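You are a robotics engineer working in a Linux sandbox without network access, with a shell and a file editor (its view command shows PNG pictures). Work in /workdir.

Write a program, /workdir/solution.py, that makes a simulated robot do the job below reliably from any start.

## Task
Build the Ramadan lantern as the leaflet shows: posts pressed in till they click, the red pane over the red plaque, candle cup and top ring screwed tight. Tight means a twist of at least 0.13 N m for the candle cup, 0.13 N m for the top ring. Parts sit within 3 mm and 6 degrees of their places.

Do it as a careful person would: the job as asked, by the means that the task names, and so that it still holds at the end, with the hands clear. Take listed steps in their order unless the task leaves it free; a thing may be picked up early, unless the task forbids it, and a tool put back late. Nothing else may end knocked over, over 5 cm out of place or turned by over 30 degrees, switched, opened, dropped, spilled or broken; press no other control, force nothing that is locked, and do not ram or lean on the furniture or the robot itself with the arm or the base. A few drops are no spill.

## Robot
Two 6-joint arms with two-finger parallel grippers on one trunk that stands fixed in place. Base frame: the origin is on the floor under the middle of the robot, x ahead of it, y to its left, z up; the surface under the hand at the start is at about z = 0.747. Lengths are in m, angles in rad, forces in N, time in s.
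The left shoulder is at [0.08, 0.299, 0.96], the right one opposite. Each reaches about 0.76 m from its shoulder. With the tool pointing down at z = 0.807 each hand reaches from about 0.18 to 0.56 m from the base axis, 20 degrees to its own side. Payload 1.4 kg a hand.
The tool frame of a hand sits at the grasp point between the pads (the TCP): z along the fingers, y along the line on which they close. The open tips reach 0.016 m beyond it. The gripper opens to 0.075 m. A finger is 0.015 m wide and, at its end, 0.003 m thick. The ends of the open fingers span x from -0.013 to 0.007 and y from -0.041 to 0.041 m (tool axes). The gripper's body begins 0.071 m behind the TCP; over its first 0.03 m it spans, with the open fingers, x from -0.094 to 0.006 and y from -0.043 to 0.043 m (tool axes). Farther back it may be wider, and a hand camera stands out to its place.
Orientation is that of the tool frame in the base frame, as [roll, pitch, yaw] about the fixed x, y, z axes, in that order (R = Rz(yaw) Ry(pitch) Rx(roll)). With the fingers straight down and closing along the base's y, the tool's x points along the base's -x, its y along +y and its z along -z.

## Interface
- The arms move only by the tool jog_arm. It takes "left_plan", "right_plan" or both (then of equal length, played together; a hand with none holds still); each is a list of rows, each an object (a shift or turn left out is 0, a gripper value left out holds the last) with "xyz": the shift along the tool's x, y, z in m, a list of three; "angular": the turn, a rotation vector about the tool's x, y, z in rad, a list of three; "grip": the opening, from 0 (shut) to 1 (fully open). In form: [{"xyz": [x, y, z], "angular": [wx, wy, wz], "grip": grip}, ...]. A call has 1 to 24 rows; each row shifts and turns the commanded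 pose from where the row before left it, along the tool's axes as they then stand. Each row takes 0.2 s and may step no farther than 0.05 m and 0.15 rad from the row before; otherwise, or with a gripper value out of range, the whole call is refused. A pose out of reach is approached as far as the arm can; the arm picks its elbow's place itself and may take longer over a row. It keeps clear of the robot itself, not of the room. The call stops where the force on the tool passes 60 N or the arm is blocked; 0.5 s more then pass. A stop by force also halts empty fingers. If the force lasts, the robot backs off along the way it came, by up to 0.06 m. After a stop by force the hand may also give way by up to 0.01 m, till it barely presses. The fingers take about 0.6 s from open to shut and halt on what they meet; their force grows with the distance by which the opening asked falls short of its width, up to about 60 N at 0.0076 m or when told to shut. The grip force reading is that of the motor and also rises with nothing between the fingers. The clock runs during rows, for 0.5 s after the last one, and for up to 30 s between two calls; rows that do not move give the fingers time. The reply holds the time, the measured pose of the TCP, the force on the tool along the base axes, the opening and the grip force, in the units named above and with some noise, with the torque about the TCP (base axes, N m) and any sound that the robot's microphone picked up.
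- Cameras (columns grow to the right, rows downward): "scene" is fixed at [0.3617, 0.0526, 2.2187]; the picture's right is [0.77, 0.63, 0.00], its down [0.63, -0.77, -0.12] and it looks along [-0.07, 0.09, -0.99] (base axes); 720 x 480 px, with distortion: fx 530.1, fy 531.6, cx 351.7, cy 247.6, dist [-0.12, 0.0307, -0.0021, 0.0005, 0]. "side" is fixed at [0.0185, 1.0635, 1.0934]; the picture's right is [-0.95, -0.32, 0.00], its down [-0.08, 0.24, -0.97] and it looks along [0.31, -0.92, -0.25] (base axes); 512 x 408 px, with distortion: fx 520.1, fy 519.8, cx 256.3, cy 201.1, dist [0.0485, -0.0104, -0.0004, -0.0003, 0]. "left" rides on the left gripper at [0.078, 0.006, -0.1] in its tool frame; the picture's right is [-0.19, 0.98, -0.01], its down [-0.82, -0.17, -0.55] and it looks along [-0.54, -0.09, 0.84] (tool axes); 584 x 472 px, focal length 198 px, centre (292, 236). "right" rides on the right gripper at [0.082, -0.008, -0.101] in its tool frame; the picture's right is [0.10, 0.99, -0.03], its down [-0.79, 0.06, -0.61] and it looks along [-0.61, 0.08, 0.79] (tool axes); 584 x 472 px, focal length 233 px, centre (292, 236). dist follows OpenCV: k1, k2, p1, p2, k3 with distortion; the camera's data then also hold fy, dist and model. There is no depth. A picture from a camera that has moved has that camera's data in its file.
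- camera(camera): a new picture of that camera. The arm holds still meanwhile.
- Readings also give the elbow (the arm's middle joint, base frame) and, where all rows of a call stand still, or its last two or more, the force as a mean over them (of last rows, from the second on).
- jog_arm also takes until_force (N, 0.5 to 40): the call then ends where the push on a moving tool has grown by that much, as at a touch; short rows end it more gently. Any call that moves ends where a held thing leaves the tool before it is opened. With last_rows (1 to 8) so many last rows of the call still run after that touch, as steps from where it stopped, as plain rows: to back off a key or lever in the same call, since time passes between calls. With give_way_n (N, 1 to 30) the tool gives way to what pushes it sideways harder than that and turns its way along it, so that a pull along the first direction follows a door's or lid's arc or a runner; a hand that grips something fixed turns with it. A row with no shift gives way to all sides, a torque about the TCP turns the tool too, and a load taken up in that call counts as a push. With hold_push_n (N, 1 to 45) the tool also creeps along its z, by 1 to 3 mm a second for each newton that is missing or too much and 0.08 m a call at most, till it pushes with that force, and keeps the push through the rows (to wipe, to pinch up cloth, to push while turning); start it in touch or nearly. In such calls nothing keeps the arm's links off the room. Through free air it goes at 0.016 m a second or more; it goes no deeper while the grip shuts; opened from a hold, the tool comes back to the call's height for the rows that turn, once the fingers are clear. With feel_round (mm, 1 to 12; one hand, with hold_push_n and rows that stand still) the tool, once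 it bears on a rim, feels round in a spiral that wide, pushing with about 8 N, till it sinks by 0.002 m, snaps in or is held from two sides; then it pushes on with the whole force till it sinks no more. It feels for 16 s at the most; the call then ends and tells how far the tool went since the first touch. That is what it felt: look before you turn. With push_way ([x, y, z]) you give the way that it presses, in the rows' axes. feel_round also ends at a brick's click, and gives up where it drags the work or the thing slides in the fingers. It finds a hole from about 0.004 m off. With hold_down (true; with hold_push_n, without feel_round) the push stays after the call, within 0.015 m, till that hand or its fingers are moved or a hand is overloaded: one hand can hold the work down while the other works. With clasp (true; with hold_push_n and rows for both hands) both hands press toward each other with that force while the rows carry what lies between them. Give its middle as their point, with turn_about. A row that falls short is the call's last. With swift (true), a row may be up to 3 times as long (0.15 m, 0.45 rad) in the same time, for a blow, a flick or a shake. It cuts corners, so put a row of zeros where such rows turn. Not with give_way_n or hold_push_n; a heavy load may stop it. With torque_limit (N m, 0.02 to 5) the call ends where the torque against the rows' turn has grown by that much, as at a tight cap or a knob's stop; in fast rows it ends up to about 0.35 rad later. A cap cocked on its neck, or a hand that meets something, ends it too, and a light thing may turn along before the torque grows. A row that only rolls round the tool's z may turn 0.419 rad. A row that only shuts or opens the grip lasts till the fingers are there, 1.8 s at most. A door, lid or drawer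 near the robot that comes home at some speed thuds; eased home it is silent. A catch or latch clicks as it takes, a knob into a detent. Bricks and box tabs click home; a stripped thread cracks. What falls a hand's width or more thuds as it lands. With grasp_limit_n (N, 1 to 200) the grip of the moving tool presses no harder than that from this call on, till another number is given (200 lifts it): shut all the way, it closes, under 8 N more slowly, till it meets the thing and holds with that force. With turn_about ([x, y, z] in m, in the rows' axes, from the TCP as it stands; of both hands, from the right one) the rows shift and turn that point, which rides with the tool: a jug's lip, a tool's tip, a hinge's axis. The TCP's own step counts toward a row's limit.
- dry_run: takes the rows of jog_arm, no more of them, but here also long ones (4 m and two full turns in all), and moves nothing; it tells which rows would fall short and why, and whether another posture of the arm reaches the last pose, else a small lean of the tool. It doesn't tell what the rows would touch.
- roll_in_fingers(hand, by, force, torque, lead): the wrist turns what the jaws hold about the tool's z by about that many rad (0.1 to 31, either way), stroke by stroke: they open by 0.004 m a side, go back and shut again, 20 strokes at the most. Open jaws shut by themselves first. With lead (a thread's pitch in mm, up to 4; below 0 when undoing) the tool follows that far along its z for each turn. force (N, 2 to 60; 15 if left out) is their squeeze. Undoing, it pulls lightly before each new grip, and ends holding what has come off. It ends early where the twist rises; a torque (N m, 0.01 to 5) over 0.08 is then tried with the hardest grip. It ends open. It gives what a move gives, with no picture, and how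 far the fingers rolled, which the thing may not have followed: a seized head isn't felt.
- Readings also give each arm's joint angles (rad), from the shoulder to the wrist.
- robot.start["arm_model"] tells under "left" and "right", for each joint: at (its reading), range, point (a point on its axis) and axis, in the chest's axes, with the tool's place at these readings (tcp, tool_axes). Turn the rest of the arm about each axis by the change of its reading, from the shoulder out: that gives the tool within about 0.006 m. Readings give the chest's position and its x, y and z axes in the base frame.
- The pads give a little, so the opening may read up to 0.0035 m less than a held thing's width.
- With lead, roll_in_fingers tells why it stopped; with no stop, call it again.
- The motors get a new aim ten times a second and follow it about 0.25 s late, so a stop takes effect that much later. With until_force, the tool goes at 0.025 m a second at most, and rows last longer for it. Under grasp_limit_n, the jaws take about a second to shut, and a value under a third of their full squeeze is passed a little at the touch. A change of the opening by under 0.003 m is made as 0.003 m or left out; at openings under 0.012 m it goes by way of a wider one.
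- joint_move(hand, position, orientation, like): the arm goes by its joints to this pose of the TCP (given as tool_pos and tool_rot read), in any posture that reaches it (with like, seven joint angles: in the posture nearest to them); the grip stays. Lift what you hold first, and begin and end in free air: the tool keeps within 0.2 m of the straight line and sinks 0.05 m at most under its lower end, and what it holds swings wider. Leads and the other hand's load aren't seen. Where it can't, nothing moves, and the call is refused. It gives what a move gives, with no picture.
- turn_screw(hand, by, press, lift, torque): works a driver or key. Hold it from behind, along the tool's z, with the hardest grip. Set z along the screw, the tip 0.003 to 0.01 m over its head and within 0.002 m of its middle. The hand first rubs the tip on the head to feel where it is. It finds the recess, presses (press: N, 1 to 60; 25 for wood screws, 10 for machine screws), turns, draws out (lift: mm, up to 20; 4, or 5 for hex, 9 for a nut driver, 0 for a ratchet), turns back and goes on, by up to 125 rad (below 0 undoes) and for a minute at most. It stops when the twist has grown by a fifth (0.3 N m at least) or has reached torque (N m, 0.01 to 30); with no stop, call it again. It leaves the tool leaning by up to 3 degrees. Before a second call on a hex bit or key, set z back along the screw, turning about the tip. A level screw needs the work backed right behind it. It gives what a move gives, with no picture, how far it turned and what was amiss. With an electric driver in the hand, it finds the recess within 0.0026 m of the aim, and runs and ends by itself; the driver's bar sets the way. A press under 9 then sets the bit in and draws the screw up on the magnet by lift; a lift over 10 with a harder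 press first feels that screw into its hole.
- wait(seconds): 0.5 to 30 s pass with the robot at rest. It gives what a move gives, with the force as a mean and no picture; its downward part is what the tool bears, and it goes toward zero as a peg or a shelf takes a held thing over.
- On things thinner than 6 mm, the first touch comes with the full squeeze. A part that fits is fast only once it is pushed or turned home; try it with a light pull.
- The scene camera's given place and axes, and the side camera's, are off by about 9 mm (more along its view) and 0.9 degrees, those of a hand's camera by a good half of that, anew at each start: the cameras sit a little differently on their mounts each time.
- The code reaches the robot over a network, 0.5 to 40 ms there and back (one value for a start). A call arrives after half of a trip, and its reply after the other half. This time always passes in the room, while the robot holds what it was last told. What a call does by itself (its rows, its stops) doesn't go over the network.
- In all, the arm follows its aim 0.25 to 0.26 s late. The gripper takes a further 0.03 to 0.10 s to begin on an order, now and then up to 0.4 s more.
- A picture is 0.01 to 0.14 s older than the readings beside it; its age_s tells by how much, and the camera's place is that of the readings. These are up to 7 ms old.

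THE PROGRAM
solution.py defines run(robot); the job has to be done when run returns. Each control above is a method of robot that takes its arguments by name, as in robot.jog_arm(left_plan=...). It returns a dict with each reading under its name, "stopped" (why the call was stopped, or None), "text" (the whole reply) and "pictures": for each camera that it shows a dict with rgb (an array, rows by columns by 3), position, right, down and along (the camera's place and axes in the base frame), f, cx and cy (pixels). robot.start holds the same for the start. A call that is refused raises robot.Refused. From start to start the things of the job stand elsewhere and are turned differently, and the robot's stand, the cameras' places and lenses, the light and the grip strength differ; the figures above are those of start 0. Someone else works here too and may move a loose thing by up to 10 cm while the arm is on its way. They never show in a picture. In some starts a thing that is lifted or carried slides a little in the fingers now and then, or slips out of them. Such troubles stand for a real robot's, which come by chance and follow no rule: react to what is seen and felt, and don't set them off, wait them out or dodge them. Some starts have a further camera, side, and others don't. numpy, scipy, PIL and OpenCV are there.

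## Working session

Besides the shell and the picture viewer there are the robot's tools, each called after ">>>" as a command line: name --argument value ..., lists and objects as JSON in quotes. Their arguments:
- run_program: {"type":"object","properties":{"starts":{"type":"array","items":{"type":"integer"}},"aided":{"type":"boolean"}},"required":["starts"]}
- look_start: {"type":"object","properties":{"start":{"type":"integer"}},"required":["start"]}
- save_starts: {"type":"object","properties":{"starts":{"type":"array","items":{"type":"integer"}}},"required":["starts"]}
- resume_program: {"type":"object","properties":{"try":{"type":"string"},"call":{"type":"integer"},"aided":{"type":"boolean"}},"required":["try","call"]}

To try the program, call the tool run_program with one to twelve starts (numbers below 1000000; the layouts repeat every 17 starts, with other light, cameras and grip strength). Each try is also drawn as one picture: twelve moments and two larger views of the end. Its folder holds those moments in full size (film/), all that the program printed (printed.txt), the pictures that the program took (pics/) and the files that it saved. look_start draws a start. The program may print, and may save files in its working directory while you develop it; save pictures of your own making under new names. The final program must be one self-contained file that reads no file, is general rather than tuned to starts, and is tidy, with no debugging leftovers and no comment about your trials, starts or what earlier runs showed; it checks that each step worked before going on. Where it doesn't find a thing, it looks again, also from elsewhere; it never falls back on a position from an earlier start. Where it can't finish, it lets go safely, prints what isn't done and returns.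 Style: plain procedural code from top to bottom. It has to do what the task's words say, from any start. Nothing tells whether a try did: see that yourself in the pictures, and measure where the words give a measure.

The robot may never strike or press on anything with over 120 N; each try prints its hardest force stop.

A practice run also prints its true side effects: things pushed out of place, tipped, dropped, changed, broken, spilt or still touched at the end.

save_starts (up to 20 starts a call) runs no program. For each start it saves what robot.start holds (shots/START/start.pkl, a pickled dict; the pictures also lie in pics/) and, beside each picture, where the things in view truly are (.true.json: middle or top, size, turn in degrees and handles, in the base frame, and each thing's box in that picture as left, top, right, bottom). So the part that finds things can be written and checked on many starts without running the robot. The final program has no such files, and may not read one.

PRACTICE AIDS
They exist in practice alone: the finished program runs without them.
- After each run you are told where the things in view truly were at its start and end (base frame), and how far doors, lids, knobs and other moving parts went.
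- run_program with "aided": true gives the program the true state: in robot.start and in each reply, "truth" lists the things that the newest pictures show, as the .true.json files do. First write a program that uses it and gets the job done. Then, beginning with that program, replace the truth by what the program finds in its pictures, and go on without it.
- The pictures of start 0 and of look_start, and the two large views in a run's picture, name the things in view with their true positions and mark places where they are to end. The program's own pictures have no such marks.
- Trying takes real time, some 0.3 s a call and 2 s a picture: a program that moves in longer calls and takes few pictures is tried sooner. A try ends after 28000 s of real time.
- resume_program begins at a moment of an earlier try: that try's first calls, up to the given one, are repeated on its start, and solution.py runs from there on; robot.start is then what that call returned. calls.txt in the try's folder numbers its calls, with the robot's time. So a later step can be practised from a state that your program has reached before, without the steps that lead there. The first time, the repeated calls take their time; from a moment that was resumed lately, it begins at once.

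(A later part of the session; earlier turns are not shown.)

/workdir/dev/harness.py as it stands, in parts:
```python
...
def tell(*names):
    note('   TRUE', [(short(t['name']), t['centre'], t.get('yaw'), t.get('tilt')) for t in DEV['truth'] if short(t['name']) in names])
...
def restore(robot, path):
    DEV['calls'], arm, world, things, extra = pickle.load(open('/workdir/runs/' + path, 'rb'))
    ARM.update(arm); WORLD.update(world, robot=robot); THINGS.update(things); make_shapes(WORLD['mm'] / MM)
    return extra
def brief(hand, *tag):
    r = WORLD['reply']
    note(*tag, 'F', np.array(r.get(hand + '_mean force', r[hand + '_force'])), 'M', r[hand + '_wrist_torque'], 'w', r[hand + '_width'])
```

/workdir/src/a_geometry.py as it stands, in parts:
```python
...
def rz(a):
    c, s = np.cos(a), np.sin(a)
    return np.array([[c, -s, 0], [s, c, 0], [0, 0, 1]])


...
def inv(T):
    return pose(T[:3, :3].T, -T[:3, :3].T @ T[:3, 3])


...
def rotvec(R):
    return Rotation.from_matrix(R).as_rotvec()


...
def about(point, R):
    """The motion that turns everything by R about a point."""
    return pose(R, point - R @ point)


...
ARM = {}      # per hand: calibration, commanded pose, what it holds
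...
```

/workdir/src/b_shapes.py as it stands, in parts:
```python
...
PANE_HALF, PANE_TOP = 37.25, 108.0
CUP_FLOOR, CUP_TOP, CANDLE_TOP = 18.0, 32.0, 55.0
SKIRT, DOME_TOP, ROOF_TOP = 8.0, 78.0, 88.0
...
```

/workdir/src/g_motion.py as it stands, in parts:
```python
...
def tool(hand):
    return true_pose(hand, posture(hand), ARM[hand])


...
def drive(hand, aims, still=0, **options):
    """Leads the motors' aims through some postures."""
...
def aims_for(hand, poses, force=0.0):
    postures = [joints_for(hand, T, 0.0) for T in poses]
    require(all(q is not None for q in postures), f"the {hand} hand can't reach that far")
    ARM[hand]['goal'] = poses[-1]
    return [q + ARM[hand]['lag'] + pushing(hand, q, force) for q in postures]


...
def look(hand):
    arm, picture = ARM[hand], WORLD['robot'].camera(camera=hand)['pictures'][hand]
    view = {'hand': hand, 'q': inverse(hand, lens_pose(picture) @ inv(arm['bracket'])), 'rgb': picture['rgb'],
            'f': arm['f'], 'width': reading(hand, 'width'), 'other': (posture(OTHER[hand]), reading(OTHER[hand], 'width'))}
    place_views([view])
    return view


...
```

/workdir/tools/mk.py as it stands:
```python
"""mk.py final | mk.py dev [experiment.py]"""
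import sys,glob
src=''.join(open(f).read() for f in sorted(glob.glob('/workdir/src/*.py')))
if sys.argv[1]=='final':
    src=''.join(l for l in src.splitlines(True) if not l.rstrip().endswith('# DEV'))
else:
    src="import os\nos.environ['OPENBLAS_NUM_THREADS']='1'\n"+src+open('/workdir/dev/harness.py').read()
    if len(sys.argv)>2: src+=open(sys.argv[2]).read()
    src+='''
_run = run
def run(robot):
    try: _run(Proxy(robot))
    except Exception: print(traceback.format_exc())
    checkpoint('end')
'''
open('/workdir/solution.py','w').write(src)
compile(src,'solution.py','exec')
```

View /workdir/start0/pics/000_side.png

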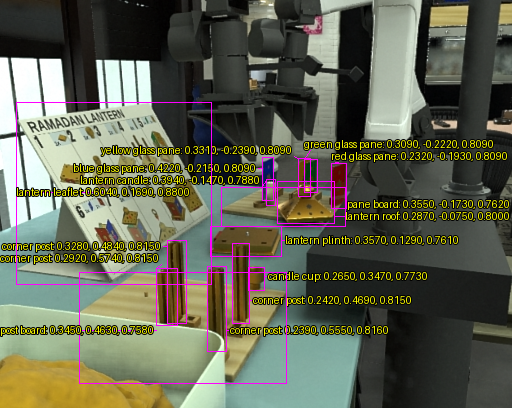

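```bash
cd /workdir && ls view | head -50; ls runs; ls runs/023_start17 | head -80; cat runs/023_start17/printed.txt | head -150; cat tools/t3.py
```

```text
a.png
b.png
c.png
cal
cal0.pkl
da.txt
db.txt
s0_left.png
s0_right.png
s0_side.png
scene0.png
scene1.png
scene2.png
summ.txt
003_start0
004_start0
004_start10
004_start17
005_start0
006_start0
007_start0
008_start0
009_start0
010_start0
011_start0
012_start0
013_start0
014_start0
014_start1
014_start2
014_start3
014_start4
014_start5
014_start6
014_start7
014_start8
015_start10
015_start11
015_start12
015_start13
015_start14
015_start15
015_start16
015_start9
017_start17
018_start17
019_start17
020_start17
021_start17
022_start17
023_start17
calls.txt
film
film.png
keep_0251_closerpost1.pkl
keep_0254_pregrasp.pkl
keep_0265_measure.pkl
keep_0269_measure.pkl
keep_0274_measure.pkl
keep_0289_measure.pkl
keep_0300_closercandle.pkl
keep_0305_pregrasp.pkl
keep_0323_measure.pkl
keep_0327_measure.pkl
keep_0333_measure.pkl
keep_0336_measure.pkl
keep_0340_measure.pkl
keep_0343_measure.pkl
keep_0352_measure.pkl
keep_0355_measure.pkl
keep_0359_measure.pkl
keep_0362_measure.pkl
keep_0372_measure.pkl
keep_0375_measure.pkl
keep_0385_measure.pkl
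keep_0388_measure.pkl
keep_0394_measure.pkl
keep_0397_measure.pkl
keep_0407_measure.pkl
keep_0410_measure.pkl
keep_0417_measure.pkl
keep_0425_measure.pkl
pics
printed.txt
solution.py
state_candle.pkl
state_end.pkl
state_incandle.pkl
state_inpost1.pkl
state_overcandle.pkl
state_overpost1.pkl
state_post1.pkl
#242    lantern left 0.891 [ 1.18  0.31 -0.48] [-0.15 -0.2   0.73]
#243    lantern left 0.9 [ 0.22 -0.06 -0.  ] [-0.1  -0.12  0.  ]
#251 closer post 1 1.025 [-1.6  -0.4   0.22] [ 0.04  0.32 -1.27]
#251 option 0.012 left 15.0
#254 pregrasp 0.8 0.683 [-1.    1.19  1.02]
#258 gripped 0.015 F [-0.12  0.39  1.5 ] M [-0.02, 0.0, 0.01] w 0.014
#263 == overpost 1: sim 405s real 328s cpu 3s pics 7
#265    lantern right 0.797 [ 0.99  1.27 -0.05] [-0.08  0.09 -0.14]
#265    lantern left 0.757 [ 0.05 -0.29  0.33] [0.11 0.18 0.17]
#265    held 0.746 [ 3.67 -0.57 -1.42] [-0.25 -0.64 -2.14]
#269    lantern right 0.805 [-0.01  0.35 -0.38] [-0.07 -0.09 -0.15]
#269    lantern left 0.783 [-0.87 -1.65  0.44] [ 0.07  0.1  -0.06]
#269    held 0.775 [0.35 0.42 0.26] [ 0.2  -0.51  0.12]
#269    at [0.06 2.02 4.93]
#272    tap [ 0.39  0.43 -5.21] F [-0.6  0.6  0.4] M [0.05, 0.04, -0.04] w 0.014
#274    lantern right 0.78 [ 0.79  1.55 -0.37] [-0.13 -0.11 -0.02]
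#274    lantern left 0.766 [-0.57 -1.25  0.29] [0.04 0.18 0.08]
#274    held 0.764 [-0.08 -0.12 -0.12] [-0.08  0.3   0.5 ]
#274    seen [ 0.14 -0.03 -5.35]
#274 == inpost 1: sim 411s real 344s cpu 4s pics 13
#274    TRUE [('plinth', [0.359, 0.138, 0.761], -18.0, 0), ('post', [0.239, 0.555, 0.816], -89.0, 0), ('post', [0.242, 0.469, 0.815], -99.0, 0), ('post', [0.292, 0.574, 0.815], 98.0, 0), ('post', [0.31, 0.112, 0.819], 74.0, 0)]
#275 4 [0.34 0.16 3.35] F [ 0.22 -0.51  0.03] M [0.04, 0.0, 0.03] w 0.014
#276 2 [ 0.23 -0.08  1.36] F [-1.06  0.56  2.03] M [0.07, 0.01, 0.06] w 0.014
#277 0 [0.45 0.5  0.87] F [-0.65  0.05  4.88] M [0.12, 0.02, -0.02] w 0.014
#278    >> {'heard': 'snap'}
#278 push 3 [-0.41 -0.25 -0.32] [-3.17  6.69 -3.39 -0.76  6.81 -0.27] F [-0.6   1.87  7.32] M [-0.06, 0.06, -0.01] w 0.014
#279 push 6 [-0.08  1.16 -0.41] [-8.1  10.15 -1.32  4.81  8.51 -2.72] F [-2.06  1.37  8.2 ] M [-0.06, -0.12, 0.03] w 0.014
#280 push 10 [-0.79  0.59 -0.72] [-4.75 17.53 -2.69 15.21  8.91 -2.1 ] F [ 0.81 -0.77 15.07] M [0.19, 0.35, -0.09] w 0.014
#281 push 15 [-0.99  1.3  -1.39] [-5.9  19.7   2.93 23.21 10.13 -4.27] F [-0.69  0.31 19.  ] M [0.09, 0.02, 0.0] w 0.014
#282 push 20 [-3.97  1.72 -2.92] [-1.92 25.1   1.23 31.47  9.18 -1.16] F [ 0.15  0.64 23.88] M [0.13, 0.2, -0.02] w 0.014
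#283 push 25 [-5.6   1.99 -4.57] [-1.78 26.78  3.18 41.19 12.3  -2.8 ] F [ 1.7  -0.47 26.06] M [0.11, 0.29, -0.09] w 0.014
#284 push 30 [-7.36  3.53 -6.48] [-3.63 26.34  6.57 48.56 13.06 -3.22] F [-1.12  0.33 26.92] M [0.02, -0.08, 0.01] w 0.014
#285 push 35 [-8.23  4.16 -7.04] [-3.59 30.8   9.9  56.51 13.91 -4.28] F [ 1.22 -0.94 34.19] M [0.13, 0.16, -0.06] w 0.014
#286 push 40 [-8.72  4.37 -7.82] [-4.38 33.96 13.77 65.86 16.33 -4.26] F [-2.13  1.14 40.4 ] M [0.04, -0.05, -0.05] w 0.014
#287 push 0 [1.14 0.76 0.05] [ -4.93   8.99 -11.68   1.93   4.22  -8.9 ] F [-2.08  1.14  3.59] M [-0.2, -0.42, -0.09] w 0.014
#289    lantern right 0.807 [ 0.77  1.23 -0.35] [-0.05 -0.16  0.01]
#289    lantern left 0.777 [-0.52 -0.69  0.22] [0.   0.2  0.16]
#289    held 0.696 [-0.41 -0.31  0.09] [-0.09  0.26  0.31]
#289 seen [ 0.54 -0.03  0.2 ]
#292    TRUE [('plinth', [0.359, 0.138, 0.761], -18.0, 0), ('candle', [0.394, -0.147, 0.788], -9.0, 0), ('cup', [0.36, 0.138, 0.782], -23.0, 0), ('post', [0.239, 0.555, 0.816], -89.0, 0), ('post', [0.242, 0.469, 0.815], -99.0, 0), ('post', [0.292, 0.574, 0.815], 98.0, 0), ('post', [0.31, 0.113, 0.814], 73.0, 0)]
#293 == post 1: sim 434s real 383s cpu 4s pics 16
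#300 closer candle 0.913 [ 0.54 -0.11  0.41] [ 0.19 -0.51 -0.02]
#300 option 0.166 left 35.0
#305 pregrasp 0.654 0.172 [-0.42  1.3  -0.04]
#315 gripped 0.021 F [-0.3   0.44 -0.36] M [0.06, 0.05, -0.01] w 0.02
#321 == overcandle: sim 487s real 442s cpu 7s pics 21
#323    lantern right 0.815 [-0.25  1.57 -0.47] [ 0.17 -0.08 -0.12]
#323    lantern left 0.758 [ 0.59 -2.02  0.53] [0.13 0.07 0.19]
#323    held 0.532 [-0.36 -0.79 -2.86] [-4.56  7.37  0.1 ]
#327    lantern right 0.818 [-0.61  2.21 -0.49] [-0.09  0.01 -0.35]
#327    lantern left 0.795 [ 0.03 -3.19  0.48] [0.06 0.02 0.15]
#327    held 0.59 [ 0.68  0.37 -0.44] [-0.57  2.07 -0.03]
#327    at [-0.44  0.08  4.24]
#331    tap [ 1.62 -0.16 -1.67] F [-4.8  6.7 15.4] M [0.16, 0.16, -0.05] w 0.02
#333    lantern right 0.722 [ 0.45  2.54 -0.52] [-0.09 -0.19  0.11]
#333    lantern left 0.818 [-0.63 -2.54 -0.37] [ 0.13  0.29 -0.11]
#333    held 0.624 [0.18 0.56 0.7 ] [ 0.45 -0.72  0.04]
#333    seen [ 1.76  0.5  -0.08]
#336    lantern right 0.782 [0.23 2.97 0.43] [-0.1  -0.18 -0.02]
#336    lantern left 0.796 [ 0.4  -3.02  0.79] [0.06 0.01 0.07]
#336    held 0.623 [-0.9  -0.67 -0.17] [-0.75  0.49  0.02]
#336    at [-0.15 -1.13  2.25]
#338    tap [ 1.11 -0.14 -1.13] F [-6.9  6.9 17. ] M [0.17, 0.17, 0.02] w 0.02
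#340    lantern right 0.794 [-0.19  3.16 -0.99] [-0.07 -0.06  0.02]
#340    lantern left 0.805 [-0.91 -3.34 -0.46] [ 0.18  0.26 -0.1 ]
#340    held 0.585 [ 0.62  0.05 -0.42] [ 0.05  0.95 -0.06]
#340    seen [ 1.41  0.82 -0.09]
#343    lantern right 0.682 [1.44 0.63 1.33] [-0.36 -0.39  0.33]
#343    lantern left 0.805 [0.08 0.26 0.18] [ 0.24  0.15 -0.09]
#343    held 0.605 [-0.74  0.41  0.15] [0.29 0.82 0.02]
#343    at [ 0.33 -1.15  1.66]
#350    tap [ 1.07 -0.7  -2.97] F [-5.   8.  14.2] M [0.12, 0.13, -0.06] w 0.019
#352    lantern right 0.804 [-0.63  2.45 -1.04] [-0.05  0.01 -0.14]
#352    lantern left 0.828 [-0.36 -3.59 -0.15] [ 0.09  0.11 -0.08]
#352    held 0.66 [-0.54 -0.64 -0.21] [-0.62  0.81 -0.02]
#352    seen [-0.67 -0.5  -1.99]
#355    lantern right 0.679 [1.05 0.34 1.19] [-0.31 -0.25  0.39]
#355    lantern left 0.793 [-0.36  0.4   0.01] [ 0.16  0.08 -0.28]
#355    held 0.649 [-0.03  0.8   0.17] [ 0.37 -0.11  0.06]
#355    at [ 1.16 -0.13  2.51]
#357    tap [-0.11 -0.18 -3.3 ] F [-3.9  3.5  8. ] M [0.08, 0.06, -0.05] w 0.019
#359    lantern right 0.797 [-0.49  2.98 -1.07] [ 0.04  0.03 -0.01]
#359    lantern left 0.791 [-0.02 -3.3   0.05] [0.17 0.08 0.01]
#359    held 0.664 [-0.04 -0.78  0.03] [-0.5   0.25 -0.04]
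#359    seen [-0.65 -0.56 -2.25]
#362    lantern right 0.623 [0.34 2.01 0.37] [-0.23 -0.19  0.02]
#362    lantern left 0.817 [ 0.   -1.96  0.65] [ 0.05  0.14 -0.06]
#362    held 0.577 [1.07 0.52 0.43] [ 0.86 -1.88  0.02]
#362    at [0.72 0.45 2.79]
#370    tap [-0.58 -0.97 -4.11] F [-1.6  2.9  6. ] M [0.07, 0.01, -0.06] w 0.019
#372    lantern right 0.819 [-0.26  3.18 -1.07] [ 0.02 -0.05  0.01]
#372    lantern left 0.822 [-0.08 -3.34  0.01] [ 0.12  0.18 -0.04]
#372    held 0.676 [3.06 1.48 2.2 ] [ 3.66 -7.72 -0.04]
#372    seen [ 2.2   0.73 -0.84]
#375    lantern right 0.81 [-0.07  3.34  0.09] [-0.13 -0.13 -0.02]
#375    lantern left 0.812 [ 0.25 -2.86  0.54] [0.12 0.16 0.09]
#375    held 0.607 [-3.66 -1.67 -1.18] [-3.08  5.61 -0.01]
#375    at [-2.95 -1.97  2.29]
#383    tap [ 2.51 -0.34 -0.34] F [-8.5  8.6 21.7] M [0.25, 0.23, 0.04] w 0.019
#385    lantern right 0.764 [ 0.07  2.76 -0.69] [-0.1  -0.16 -0.02]
#385    lantern left 0.837 [-1.01 -3.04 -1.14] [ 0.14  0.3  -0.09]
#385    held 0.629 [-0.28 -0.22 -0.69] [-0.58  0.84  0.  ]
#385    seen [1.88 0.25 0.81]
#388    lantern right 0.673 [1.35 0.34 2.02] [-0.35 -0.41  0.41]
#388    lantern left 0.801 [-0.07  0.46  0.12] [ 0.2   0.22 -0.2 ]
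#388    held 0.581 [-0.1   0.   -0.32] [-0.24  1.64 -0.04]
#388    at [ 0.81 -0.86  1.68]
#392    tap [-0.35 -1.22 -4.2 ] F [-2.2  2.1  6.1] M [0.07, 0.04, -0.05] w 0.019
#394    lantern right 0.805 [-0.56  2.35 -0.92] [ 0.01 -0.07 -0.15]
#394    lantern left 0.817 [ 0.13 -2.95  0.34] [0.09 0.06 0.03]
#394    held 0.69 [4.04 1.9  2.58] [ 3.34 -6.79  0.02]
#394    seen [ 2.99  1.08 -1.03]
#397    lantern right 0.814 [-0.05  2.92 -0.27] [-0.1  -0.11 -0.12]
#397    lantern left 0.802 [-0.21 -3.    0.85] [0.06 0.21 0.07]
#397    held 0.577 [-4.78 -2.36 -1.25] [-2.9   5.62 -0.05]
#397    at [-3.72 -1.76  2.46]
#405    tap [ 4.87 -0.08  0.33] F [-4.2  5.8 13.7] M [0.16, 0.32, -0.03] w 0.019
#407    lantern right 0.8 [ 0.31  2.92 -0.89] [-0.06 -0.15 -0.04]
#407    lantern left 0.793 [-0.56 -2.57 -0.49] [0.18 0.18 0.03]
#407    held 0.568 [-1.81 -1.11  0.07] [-1.74  2.36  0.  ]
#407    seen [ 3.28 -0.94  1.75]
#410    lantern right 0.769 [0.16 2.97 0.51] [-0.14 -0.17 -0.08]
#410    lantern left 0.804 [ 2.06 -2.02  0.63] [-0.06 -0.09  0.39]
#410    held 0.518 [-0.03  0.42 -0.01] [-0.05  0.45  0.02]
#410    at [ 1.13 -2.05  2.4 ]
#415    tap [ 0.41 -2.49 -5.58] F [-1.   0.9  1.5] M [0.0, 0.11, 0.0] w 0.019
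#417    lantern right 0.811 [-1.81  1.6  -0.57] [ 0.03  0.09 -0.36]
#417    lantern left 0.785 [ 0.34 -3.3  -0.04] [ 0.17 -0.14  0.11]
#417    held 0.652 [0.66 0.24 0.32] [ 0.77 -0.01 -0.06]
#417    seen [-0.85 -0.81 -4.66]
#417 == incandle: sim 550s real 568s cpu 11s pics 59
#417    TRUE [('plinth', [0.359, 0.138, 0.761], -18.0, 0), ('candle', [0.358, 0.142, 0.819], -10.0, 10)]
#418 4 [-0.2  -0.53  5.34] F [-6.23  5.77 11.05] M [0.25, 0.26, -0.03] w 0.019
#419 2 [ 0.65 -0.21  4.27] F [-4.8   5.9  12.97] M [0.3, 0.31, 0.01] w 0.019
#420 0 [1.42 0.27 3.31] F [-4.49  5.69 12.01] M [0.24, 0.28, 0.0] w 0.019
#421 push 3 [1.18 0.27 2.06] [-15.08   0.04  -2.74  25.81  28.77   0.83] F [-2.42  5.07 12.  ] M [0.19, 0.18, -0.03] w 0.019
#422 push 6 [1.06 0.07 0.74] [-13.69  -2.83   4.48  41.51  40.12  -4.78] F [-4.14  3.48 13.45] M [0.27, 0.23, 0.01] w 0.019
#423 push 0 [1.8  0.83 2.25] [-13.48  -5.85  -0.78   0.98  16.93  -2.49] F [-2.75  1.44  1.95] M [0.0, 0.03, -0.02] w 0.019
#425    lantern right 0.795 [-0.32  3.4   0.06] [-0.14  0.14 -0.16]
#425    lantern left 0.772 [-0.01 -3.34  0.41] [0.1  0.05 0.12]
#425    held 0.709 [-0.2  -0.63  1.1 ] [-0.39 -0.73  0.01]
#425 seen [1.66 0.4  2.88]
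#428    TRUE [('plinth', [0.359, 0.138, 0.761], -18.0, 0), ('candle', [0.36, 0.138, 0.81], -11.0, 0), ('cup', [0.36, 0.138, 0.782], -23.0, 0), ('post', [0.239, 0.555, 0.816], -89.0, 0), ('post', [0.242, 0.469, 0.815], -99.0, 0), ('post', [0.292, 0.574, 0.815], 98.0, 0), ('post', [0.31, 0.113, 0.814], 73.0, 0)]
#430 == candle: sim 568s real 593s cpu 12s pics 62
#430 == end: sim 568s real 593s cpu 12s pics 62
exec(open('/workdir/tools/env.py').read())
VERB[0]=0
for s in map(int,sys.argv[1:]):
    views,th,P=load_stage(s,'d');mm=WORLD['mm'];WORLD['panes']=read_leaflet(views);pl=THINGS['plinth']
    out=[];t=time.time()
    for n in ['cup','candle','post 1','post 2','post 3','post 4',*WORLD['panes'],'roof','ring']:
        if n=='candle':
            out.append('cupstroke %.1f'%min(stroke_option(h,pl['T'][:3,3]+0.043*UP,2.6,obstacles(all_but(THINGS['cup'])))[0] for h in HANDS))
            t0=time.time();T=building_spot();out.append(f"[{time.time()-t0:.0f}s move {norm((T-pl['T'])[:3,3])*1000:.0f} r {[round(1000*norm((T[:3,3]-foot(h))[:2])) for h in HANDS]}]");pl['T']=T;THINGS['cup']['T']=T@seat_of('cup')
        thing=THINGS[n];seat=pl['T']@seat_of(n,int(n[-1])-1 if 'post' in n else 0)
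        c,o=transfer(thing['kind'],pick_options(thing),seat,obstacles(all_but(thing)));thing['T']=seat
        out.append(f"{n[:2]} "+(f"{c:.1f}{o['hand'][0]}{np.degrees(np.arctan2(-o['at'][2,0],-o['at'][2,2])):.0f}" if o else 'NONE'))
    out.append('stroke %.1f'%min(stroke_option(h,seat[:3,3]+0.03*UP,np.pi,obstacles(all_but(thing)))[0] for h in HANDS))
    print(s,round(time.time()-t),' '.join(out),flush=True)
```

View /workdir/start0/pics/000_scene.png

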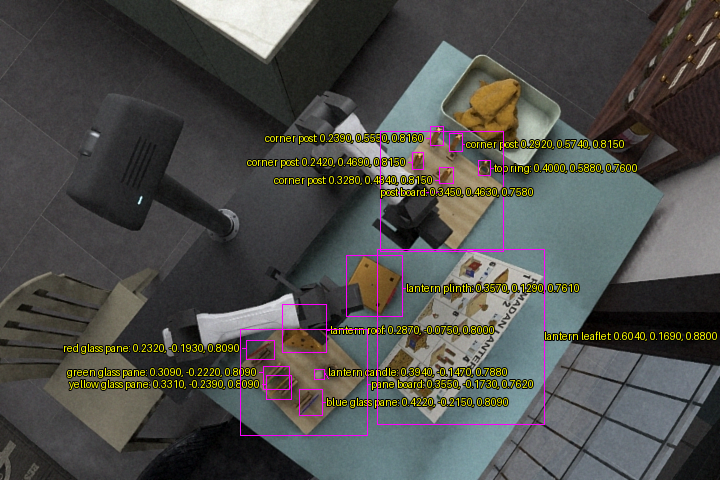

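```bash
cd /workdir && python3 - <<'E'
import re
s=open('src/b_shapes.py').read()
s=s.replace("CUP_FLOOR, CUP_TOP, CANDLE_TOP = 18.0, 32.0, 55.0","CUP_FLOOR, CUP_TOP, CANDLE_TOP = 16.0, 32.0, 58.0")
open('src/b_shapes.py','w').write(s)
E
cat > dev/z7.py <<'E'
def twist(hand, point, angle, force, step=0.12, still=0):
    start = ARM[hand]['goal']
    turns = np.linspace(0, -angle, int(abs(angle) / step) + 2)[1:]
    drive(hand, aims_for(hand, [about(point, rz(turn)) @ start for turn in turns], force), still)
def yawlag(h): return 1000 * rotvec((tool(h) @ inv(ARM[h]['goal']))[:3, :3])[2]
def run(robot):
    h, seat, point = restore(robot, '022_start17/state_stroke7.pkl')
    twist(h, point, 0.4, 3)
    tot = 0.4
    for k in range(50):
        f = 3 if k < 18 else 25
        twist(h, point, 0.04, f, still=2); tot += 0.04
        brief(h, tot, f, round(yawlag(h)))
        if k % 5 == 0: look(h); tell('cup', 'plinth')
E
python3 tools/mk.py dev dev/z7.py; grep -n "^#2[23][0-9] [0-9]" runs/022_start17/printed.txt
```

```text
22:#222 6 [(0.01, 16, 6.0), (0.01, 10, 6.2), (0.07, 13, 5.3), (0.09, 11, 3.6), (0.1, 12, 0.1), (0.04, 8, 4.0), (0.03, 9, 1.7)]
25:#238 7 [(0.06, 6, 1.0), (0.25, 24, 2.9), (0.56, 57, 1.8), (0.36, 31, -0.3), (0.08, 23, -0.3), (0.19, 16, 0.5), (0.18, 15, -0.3)]
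```

>>> resume_program --try "022_start17" --call 231 --aided true

```text
start 17: the program ran to its end; ended at 414 s after 61 calls; force stops 0; side effects: fn cup is still touched; picture: runs/024_start17/film.png
truly, at the start (base frame, m): lantern plinth middle [0.357, 0.129, 0.761], turned 100.0 degrees; lantern candle middle [0.394, -0.147, 0.788], turned -9.0 degrees; red glass pane middle [0.232, -0.193, 0.809], turned -107.0 degrees; blue glass pane middle [0.422, -0.215, 0.809], turned 86.0 degrees; yellow glass pane middle [0.331, -0.239, 0.809], turned 83.0 degrees; green glass pane middle [0.309, -0.222, 0.809], turned -100.0 degrees; lantern roof middle [0.287, -0.075, 0.8], turned 28.0 degrees; candle cup middle [0.265, 0.347, 0.773], turned -63.0 degrees; corner post middle [0.239, 0.555, 0.816], turned -89.0 degrees; corner post middle [0.242, 0.469, 0.815], turned -99.0 degrees; corner post middle [0.292, 0.574, 0.815], turned 98.0 degrees; corner post middle [0.328, 0.484, 0.815], turned 78.0 degrees; top ring middle [0.402, 0.587, 0.76], turned 19.0 degrees; post board middle [0.345, 0.463, 0.758], turned -89.0 degrees; pane board middle [0.355, -0.173, 0.762], turned -97.0 degrees; lantern leaflet middle [0.604, 0.169, 0.88], turned -89.0 degrees
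truly, at the end (base frame, m): lantern plinth middle [0.358, 0.132, 0.761], turned 91.0 degrees; lantern candle middle [0.394, -0.147, 0.788], turned -9.0 degrees; red glass pane middle [0.232, -0.193, 0.809], turned -107.0 degrees; blue glass pane middle [0.422, -0.215, 0.809], turned 86.0 degrees; yellow glass pane middle [0.331, -0.239, 0.809], turned 83.0 degrees; green glass pane middle [0.309, -0.222, 0.809], turned -100.0 degrees; lantern roof middle [0.287, -0.075, 0.8], turned 28.0 degrees; candle cup middle [0.357, 0.132, 0.782], turned 85.0 degrees; corner post middle [0.239, 0.555, 0.816], turned -89.0 degrees; corner post middle [0.242, 0.469, 0.815], turned -99.0 degrees; corner post middle [0.292, 0.574, 0.815], turned 98.0 degrees; corner post middle [0.328, 0.484, 0.815], turned 78.0 degrees; top ring middle [0.402, 0.587, 0.76], turned 19.0 degrees; lantern leaflet middle [0.604, 0.169, 0.88], turned -89.0 degrees; pane board middle [0.355, -0.173, 0.762], turned -97.0 degrees; post board middle [0.345, 0.463, 0.758], turned -89.0 degrees
82], 85.0, 0)]
#259 1.28 25 74 F [-0.48 -1.15 22.7 ] M [0.2, 0.07, 0.68] w 0.029
#260 1.32 25 79 F [-0.47 -1.45 21.81] M [0.26, 0.11, 0.73] w 0.029
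#261 1.36 25 70 F [ 0.72 -2.61 21.12] M [0.41, 0.18, 0.64] w 0.029
#262 1.4 25 60 F [ 1.19 -2.84 19.67] M [0.34, 0.14, 0.55] w 0.029
#263 1.44 25 53 F [ 1.12 -2.33 19.47] M [0.34, 0.1, 0.57] w 0.029
#264    TRUE [('plinth', [0.358, 0.132, 0.761], 91.0, 0), ('cup', [0.357, 0.132, 0.782], 85.0, 0)]
#265 1.48 25 54 F [-0.21 -1.78 20.16] M [0.23, 0.0, 0.41] w 0.029
#266 1.52 25 41 F [ 0.9  -2.14 19.2 ] M [0.18, 0.05, 0.34] w 0.029
#267 1.56 25 41 F [ 0.4  -2.68 19.02] M [0.36, 0.06, 0.34] w 0.029
#268 1.6 25 54 F [-0.63 -2.09 18.54] M [0.18, 0.04, 0.47] w 0.029
#269 1.64 25 61 F [-0.2  -1.63 18.76] M [0.09, -0.06, 0.48] w 0.029
#270    TRUE [('plinth', [0.358, 0.132, 0.761], 91.0, 0), ('cup', [0.357, 0.132, 0.782], 85.0, 0)]
#271 1.68 25 69 F [-1.15 -1.11 18.49] M [0.16, -0.02, 0.6] w 0.029
#272 1.72 25 85 F [ 1.62 -3.12 16.37] M [0.23, 0.11, 0.77] w 0.029
#273 1.76 25 92 F [-0.14 -2.61 14.74] M [0.17, 0.06, 0.82] w 0.029
#274 1.8 25 79 F [ 0.98 -2.98 15.54] M [0.21, -0.08, 0.72] w 0.029
#275 1.84 25 75 F [ 1.7  -4.05 15.62] M [0.37, -0.03, 0.67] w 0.029
#276    TRUE [('plinth', [0.358, 0.132, 0.761], 91.0, 0), ('cup', [0.357, 0.132, 0.782], 85.0, 0)]
#277 1.88 25 68 F [ 1.63 -3.49 16.06] M [0.34, -0.03, 0.59] w 0.029
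#278 1.92 25 56 F [ 1.96 -3.35 14.29] M [0.2, -0.02, 0.51] w 0.029
#279 1.96 25 51 F [ 0.21 -2.28 12.77] M [0.17, -0.04, 0.46] w 0.029
#280 2.0 25 59 F [ 0.11 -2.05 11.97] M [0.1, -0.1, 0.48] w 0.029
#281 2.04 25 57 F [ 1.17 -2.17 13.04] M [0.06, 0.01, 0.56] w 0.029
#282    TRUE [('plinth', [0.358, 0.132, 0.761], 91.0, 0), ('cup', [0.357, 0.132, 0.782], 85.0, 0)]
#283 2.08 25 56 F [-0.8  -2.09 12.97] M [0.11, -0.15, 0.55] w 0.029
#284 2.12 25 68 F [-0.8  -1.73 13.14] M [0.16, -0.19, 0.63] w 0.029
#285 2.16 25 78 F [ 0.61 -2.91 13.21] M [0.1, -0.12, 0.69] w 0.029
#286 2.2 25 87 F [-0.76 -2.61 10.54] M [0.2, -0.25, 0.83] w 0.029
#287 2.24 25 84 F [-0.84 -2.1  10.71] M [0.19, -0.29, 0.81] w 0.029
#288    TRUE [('plinth', [0.358, 0.132, 0.761], 91.0, 0), ('cup', [0.357, 0.132, 0.782], 85.0, 0)]
#289 2.28 25 71 F [ 0.04 -2.72 10.93] M [0.21, -0.22, 0.72] w 0.029
#290 2.32 25 69 F [ 0.42 -2.45 10.66] M [0.09, -0.09, 0.61] w 0.029
#291 2.36 25 68 F [ 1.32 -2.04 11.56] M [0.08, 0.03, 0.67] w 0.029
#292 2.4 25 54 F [-0.41 -2.12 12.16] M [0.17, -0.3, 0.46] w 0.029
#292 == end: sim 414s real 381s cpu 2s pics 10
```

```bash
cd /workdir && head -30 runs/024_start17/printed.txt | cut -c1-110
```

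```text
#233 0.44 3 13 F [ 2.56 -1.83  3.31] M [0.03, 0.02, 0.04] w 0.029
#234    TRUE [('plinth', [0.359, 0.133, 0.761], 93.0, 0), ('cup', [0.358, 0.133, 0.782], 125.0, 0)]
#235 0.48 3 6 F [ 1.99 -1.4   1.72] M [0.03, 0.02, 0.03] w 0.029
#236 0.52 3 8 F [ 3.38 -1.94  1.41] M [0.05, 0.24, 0.01] w 0.029
#237 0.56 3 13 F [ 1.92 -1.8   2.4 ] M [0.09, -0.06, 0.0] w 0.029
#238 0.6 3 9 F [ 0.97 -1.65  0.66] M [0.08, -0.13, 0.06] w 0.029
#239 0.64 3 10 F [ 1.92 -1.56  0.4 ] M [0.2, 0.07, 0.06] w 0.029
#240    TRUE [('plinth', [0.359, 0.132, 0.761], 93.0, 0), ('cup', [0.358, 0.132, 0.782], 114.0, 0)]
#241 0.68 3 13 F [ 4.05 -2.93  1.83] M [0.3, 0.35, 0.04] w 0.029
#242 0.72 3 16 F [-2.38  0.24  0.59] M [-0.02, -0.33, 0.05] w 0.029
#243 0.76 3 14 F [ 1.17 -1.04  2.16] M [0.07, 0.0, 0.11] w 0.029
#244 0.8 3 18 F [ 0.16 -0.63  1.68] M [0.05, -0.03, 0.14] w 0.029
#245 0.84 3 20 F [-0.86 -0.02  1.55] M [-0.05, -0.01, 0.18] w 0.029
#246    TRUE [('plinth', [0.358, 0.132, 0.761], 93.0, 0), ('cup', [0.357, 0.132, 0.782], 103.0, 0)]
#247 0.88 3 20 F [-0.12 -1.19  1.1 ] M [-0.09, -0.32, 0.13] w 0.029
#248 0.92 3 20 F [ 3.14 -2.65  2.57] M [0.31, 0.24, 0.17] w 0.029
#249 0.96 3 22 F [ 2.18 -2.06  2.23] M [0.31, 0.23, 0.2] w 0.029
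#250 1.0 3 22 F [ 1.25 -1.5   2.  ] M [0.07, 0.03, 0.17] w 0.029
#251 1.04 3 22 F [-1.28  0.15  2.51] M [-0.17, -0.19, 0.17] w 0.029
#252    TRUE [('plinth', [0.358, 0.132, 0.761], 91.0, 0), ('cup', [0.358, 0.132, 0.782], 92.0, 0)]
#253 1.08 3 20 F [-1.59  0.24  1.14] M [-0.15, -0.33, 0.17] w 0.029
#254 1.12 3 27 F [ 0.25 -0.97  1.19] M [0.04, -0.01, 0.24] w 0.029
#255 1.16 25 27 F [ 1.42 -1.57 23.85] M [0.29, 0.23, 0.16] w 0.029
#256 1.2 25 56 F [ 0.19 -1.32 23.86] M [0.21, 0.09, 0.48] w 0.029
#257 1.24 25 64 F [ 0.55 -2.12 24.16] M [0.2, 0.16, 0.57] w 0.029
#258    TRUE [('plinth', [0.358, 0.132, 0.761], 91.0, 0), ('cup', [0.357, 0.132, 0.782], 85.0, 0)]
#259 1.28 25 74 F [-0.48 -1.15 22.7 ] M [0.2, 0.07, 0.68] w 0.029
#260 1.32 25 79 F [-0.47 -1.45 21.81] M [0.26, 0.11, 0.73] w 0.029
#261 1.36 25 70 F [ 0.72 -2.61 21.12] M [0.41, 0.18, 0.64] w 0.029
#262 1.4 25 60 F [ 1.19 -2.84 19.67] M [0.34, 0.14, 0.55] w 0.029
```

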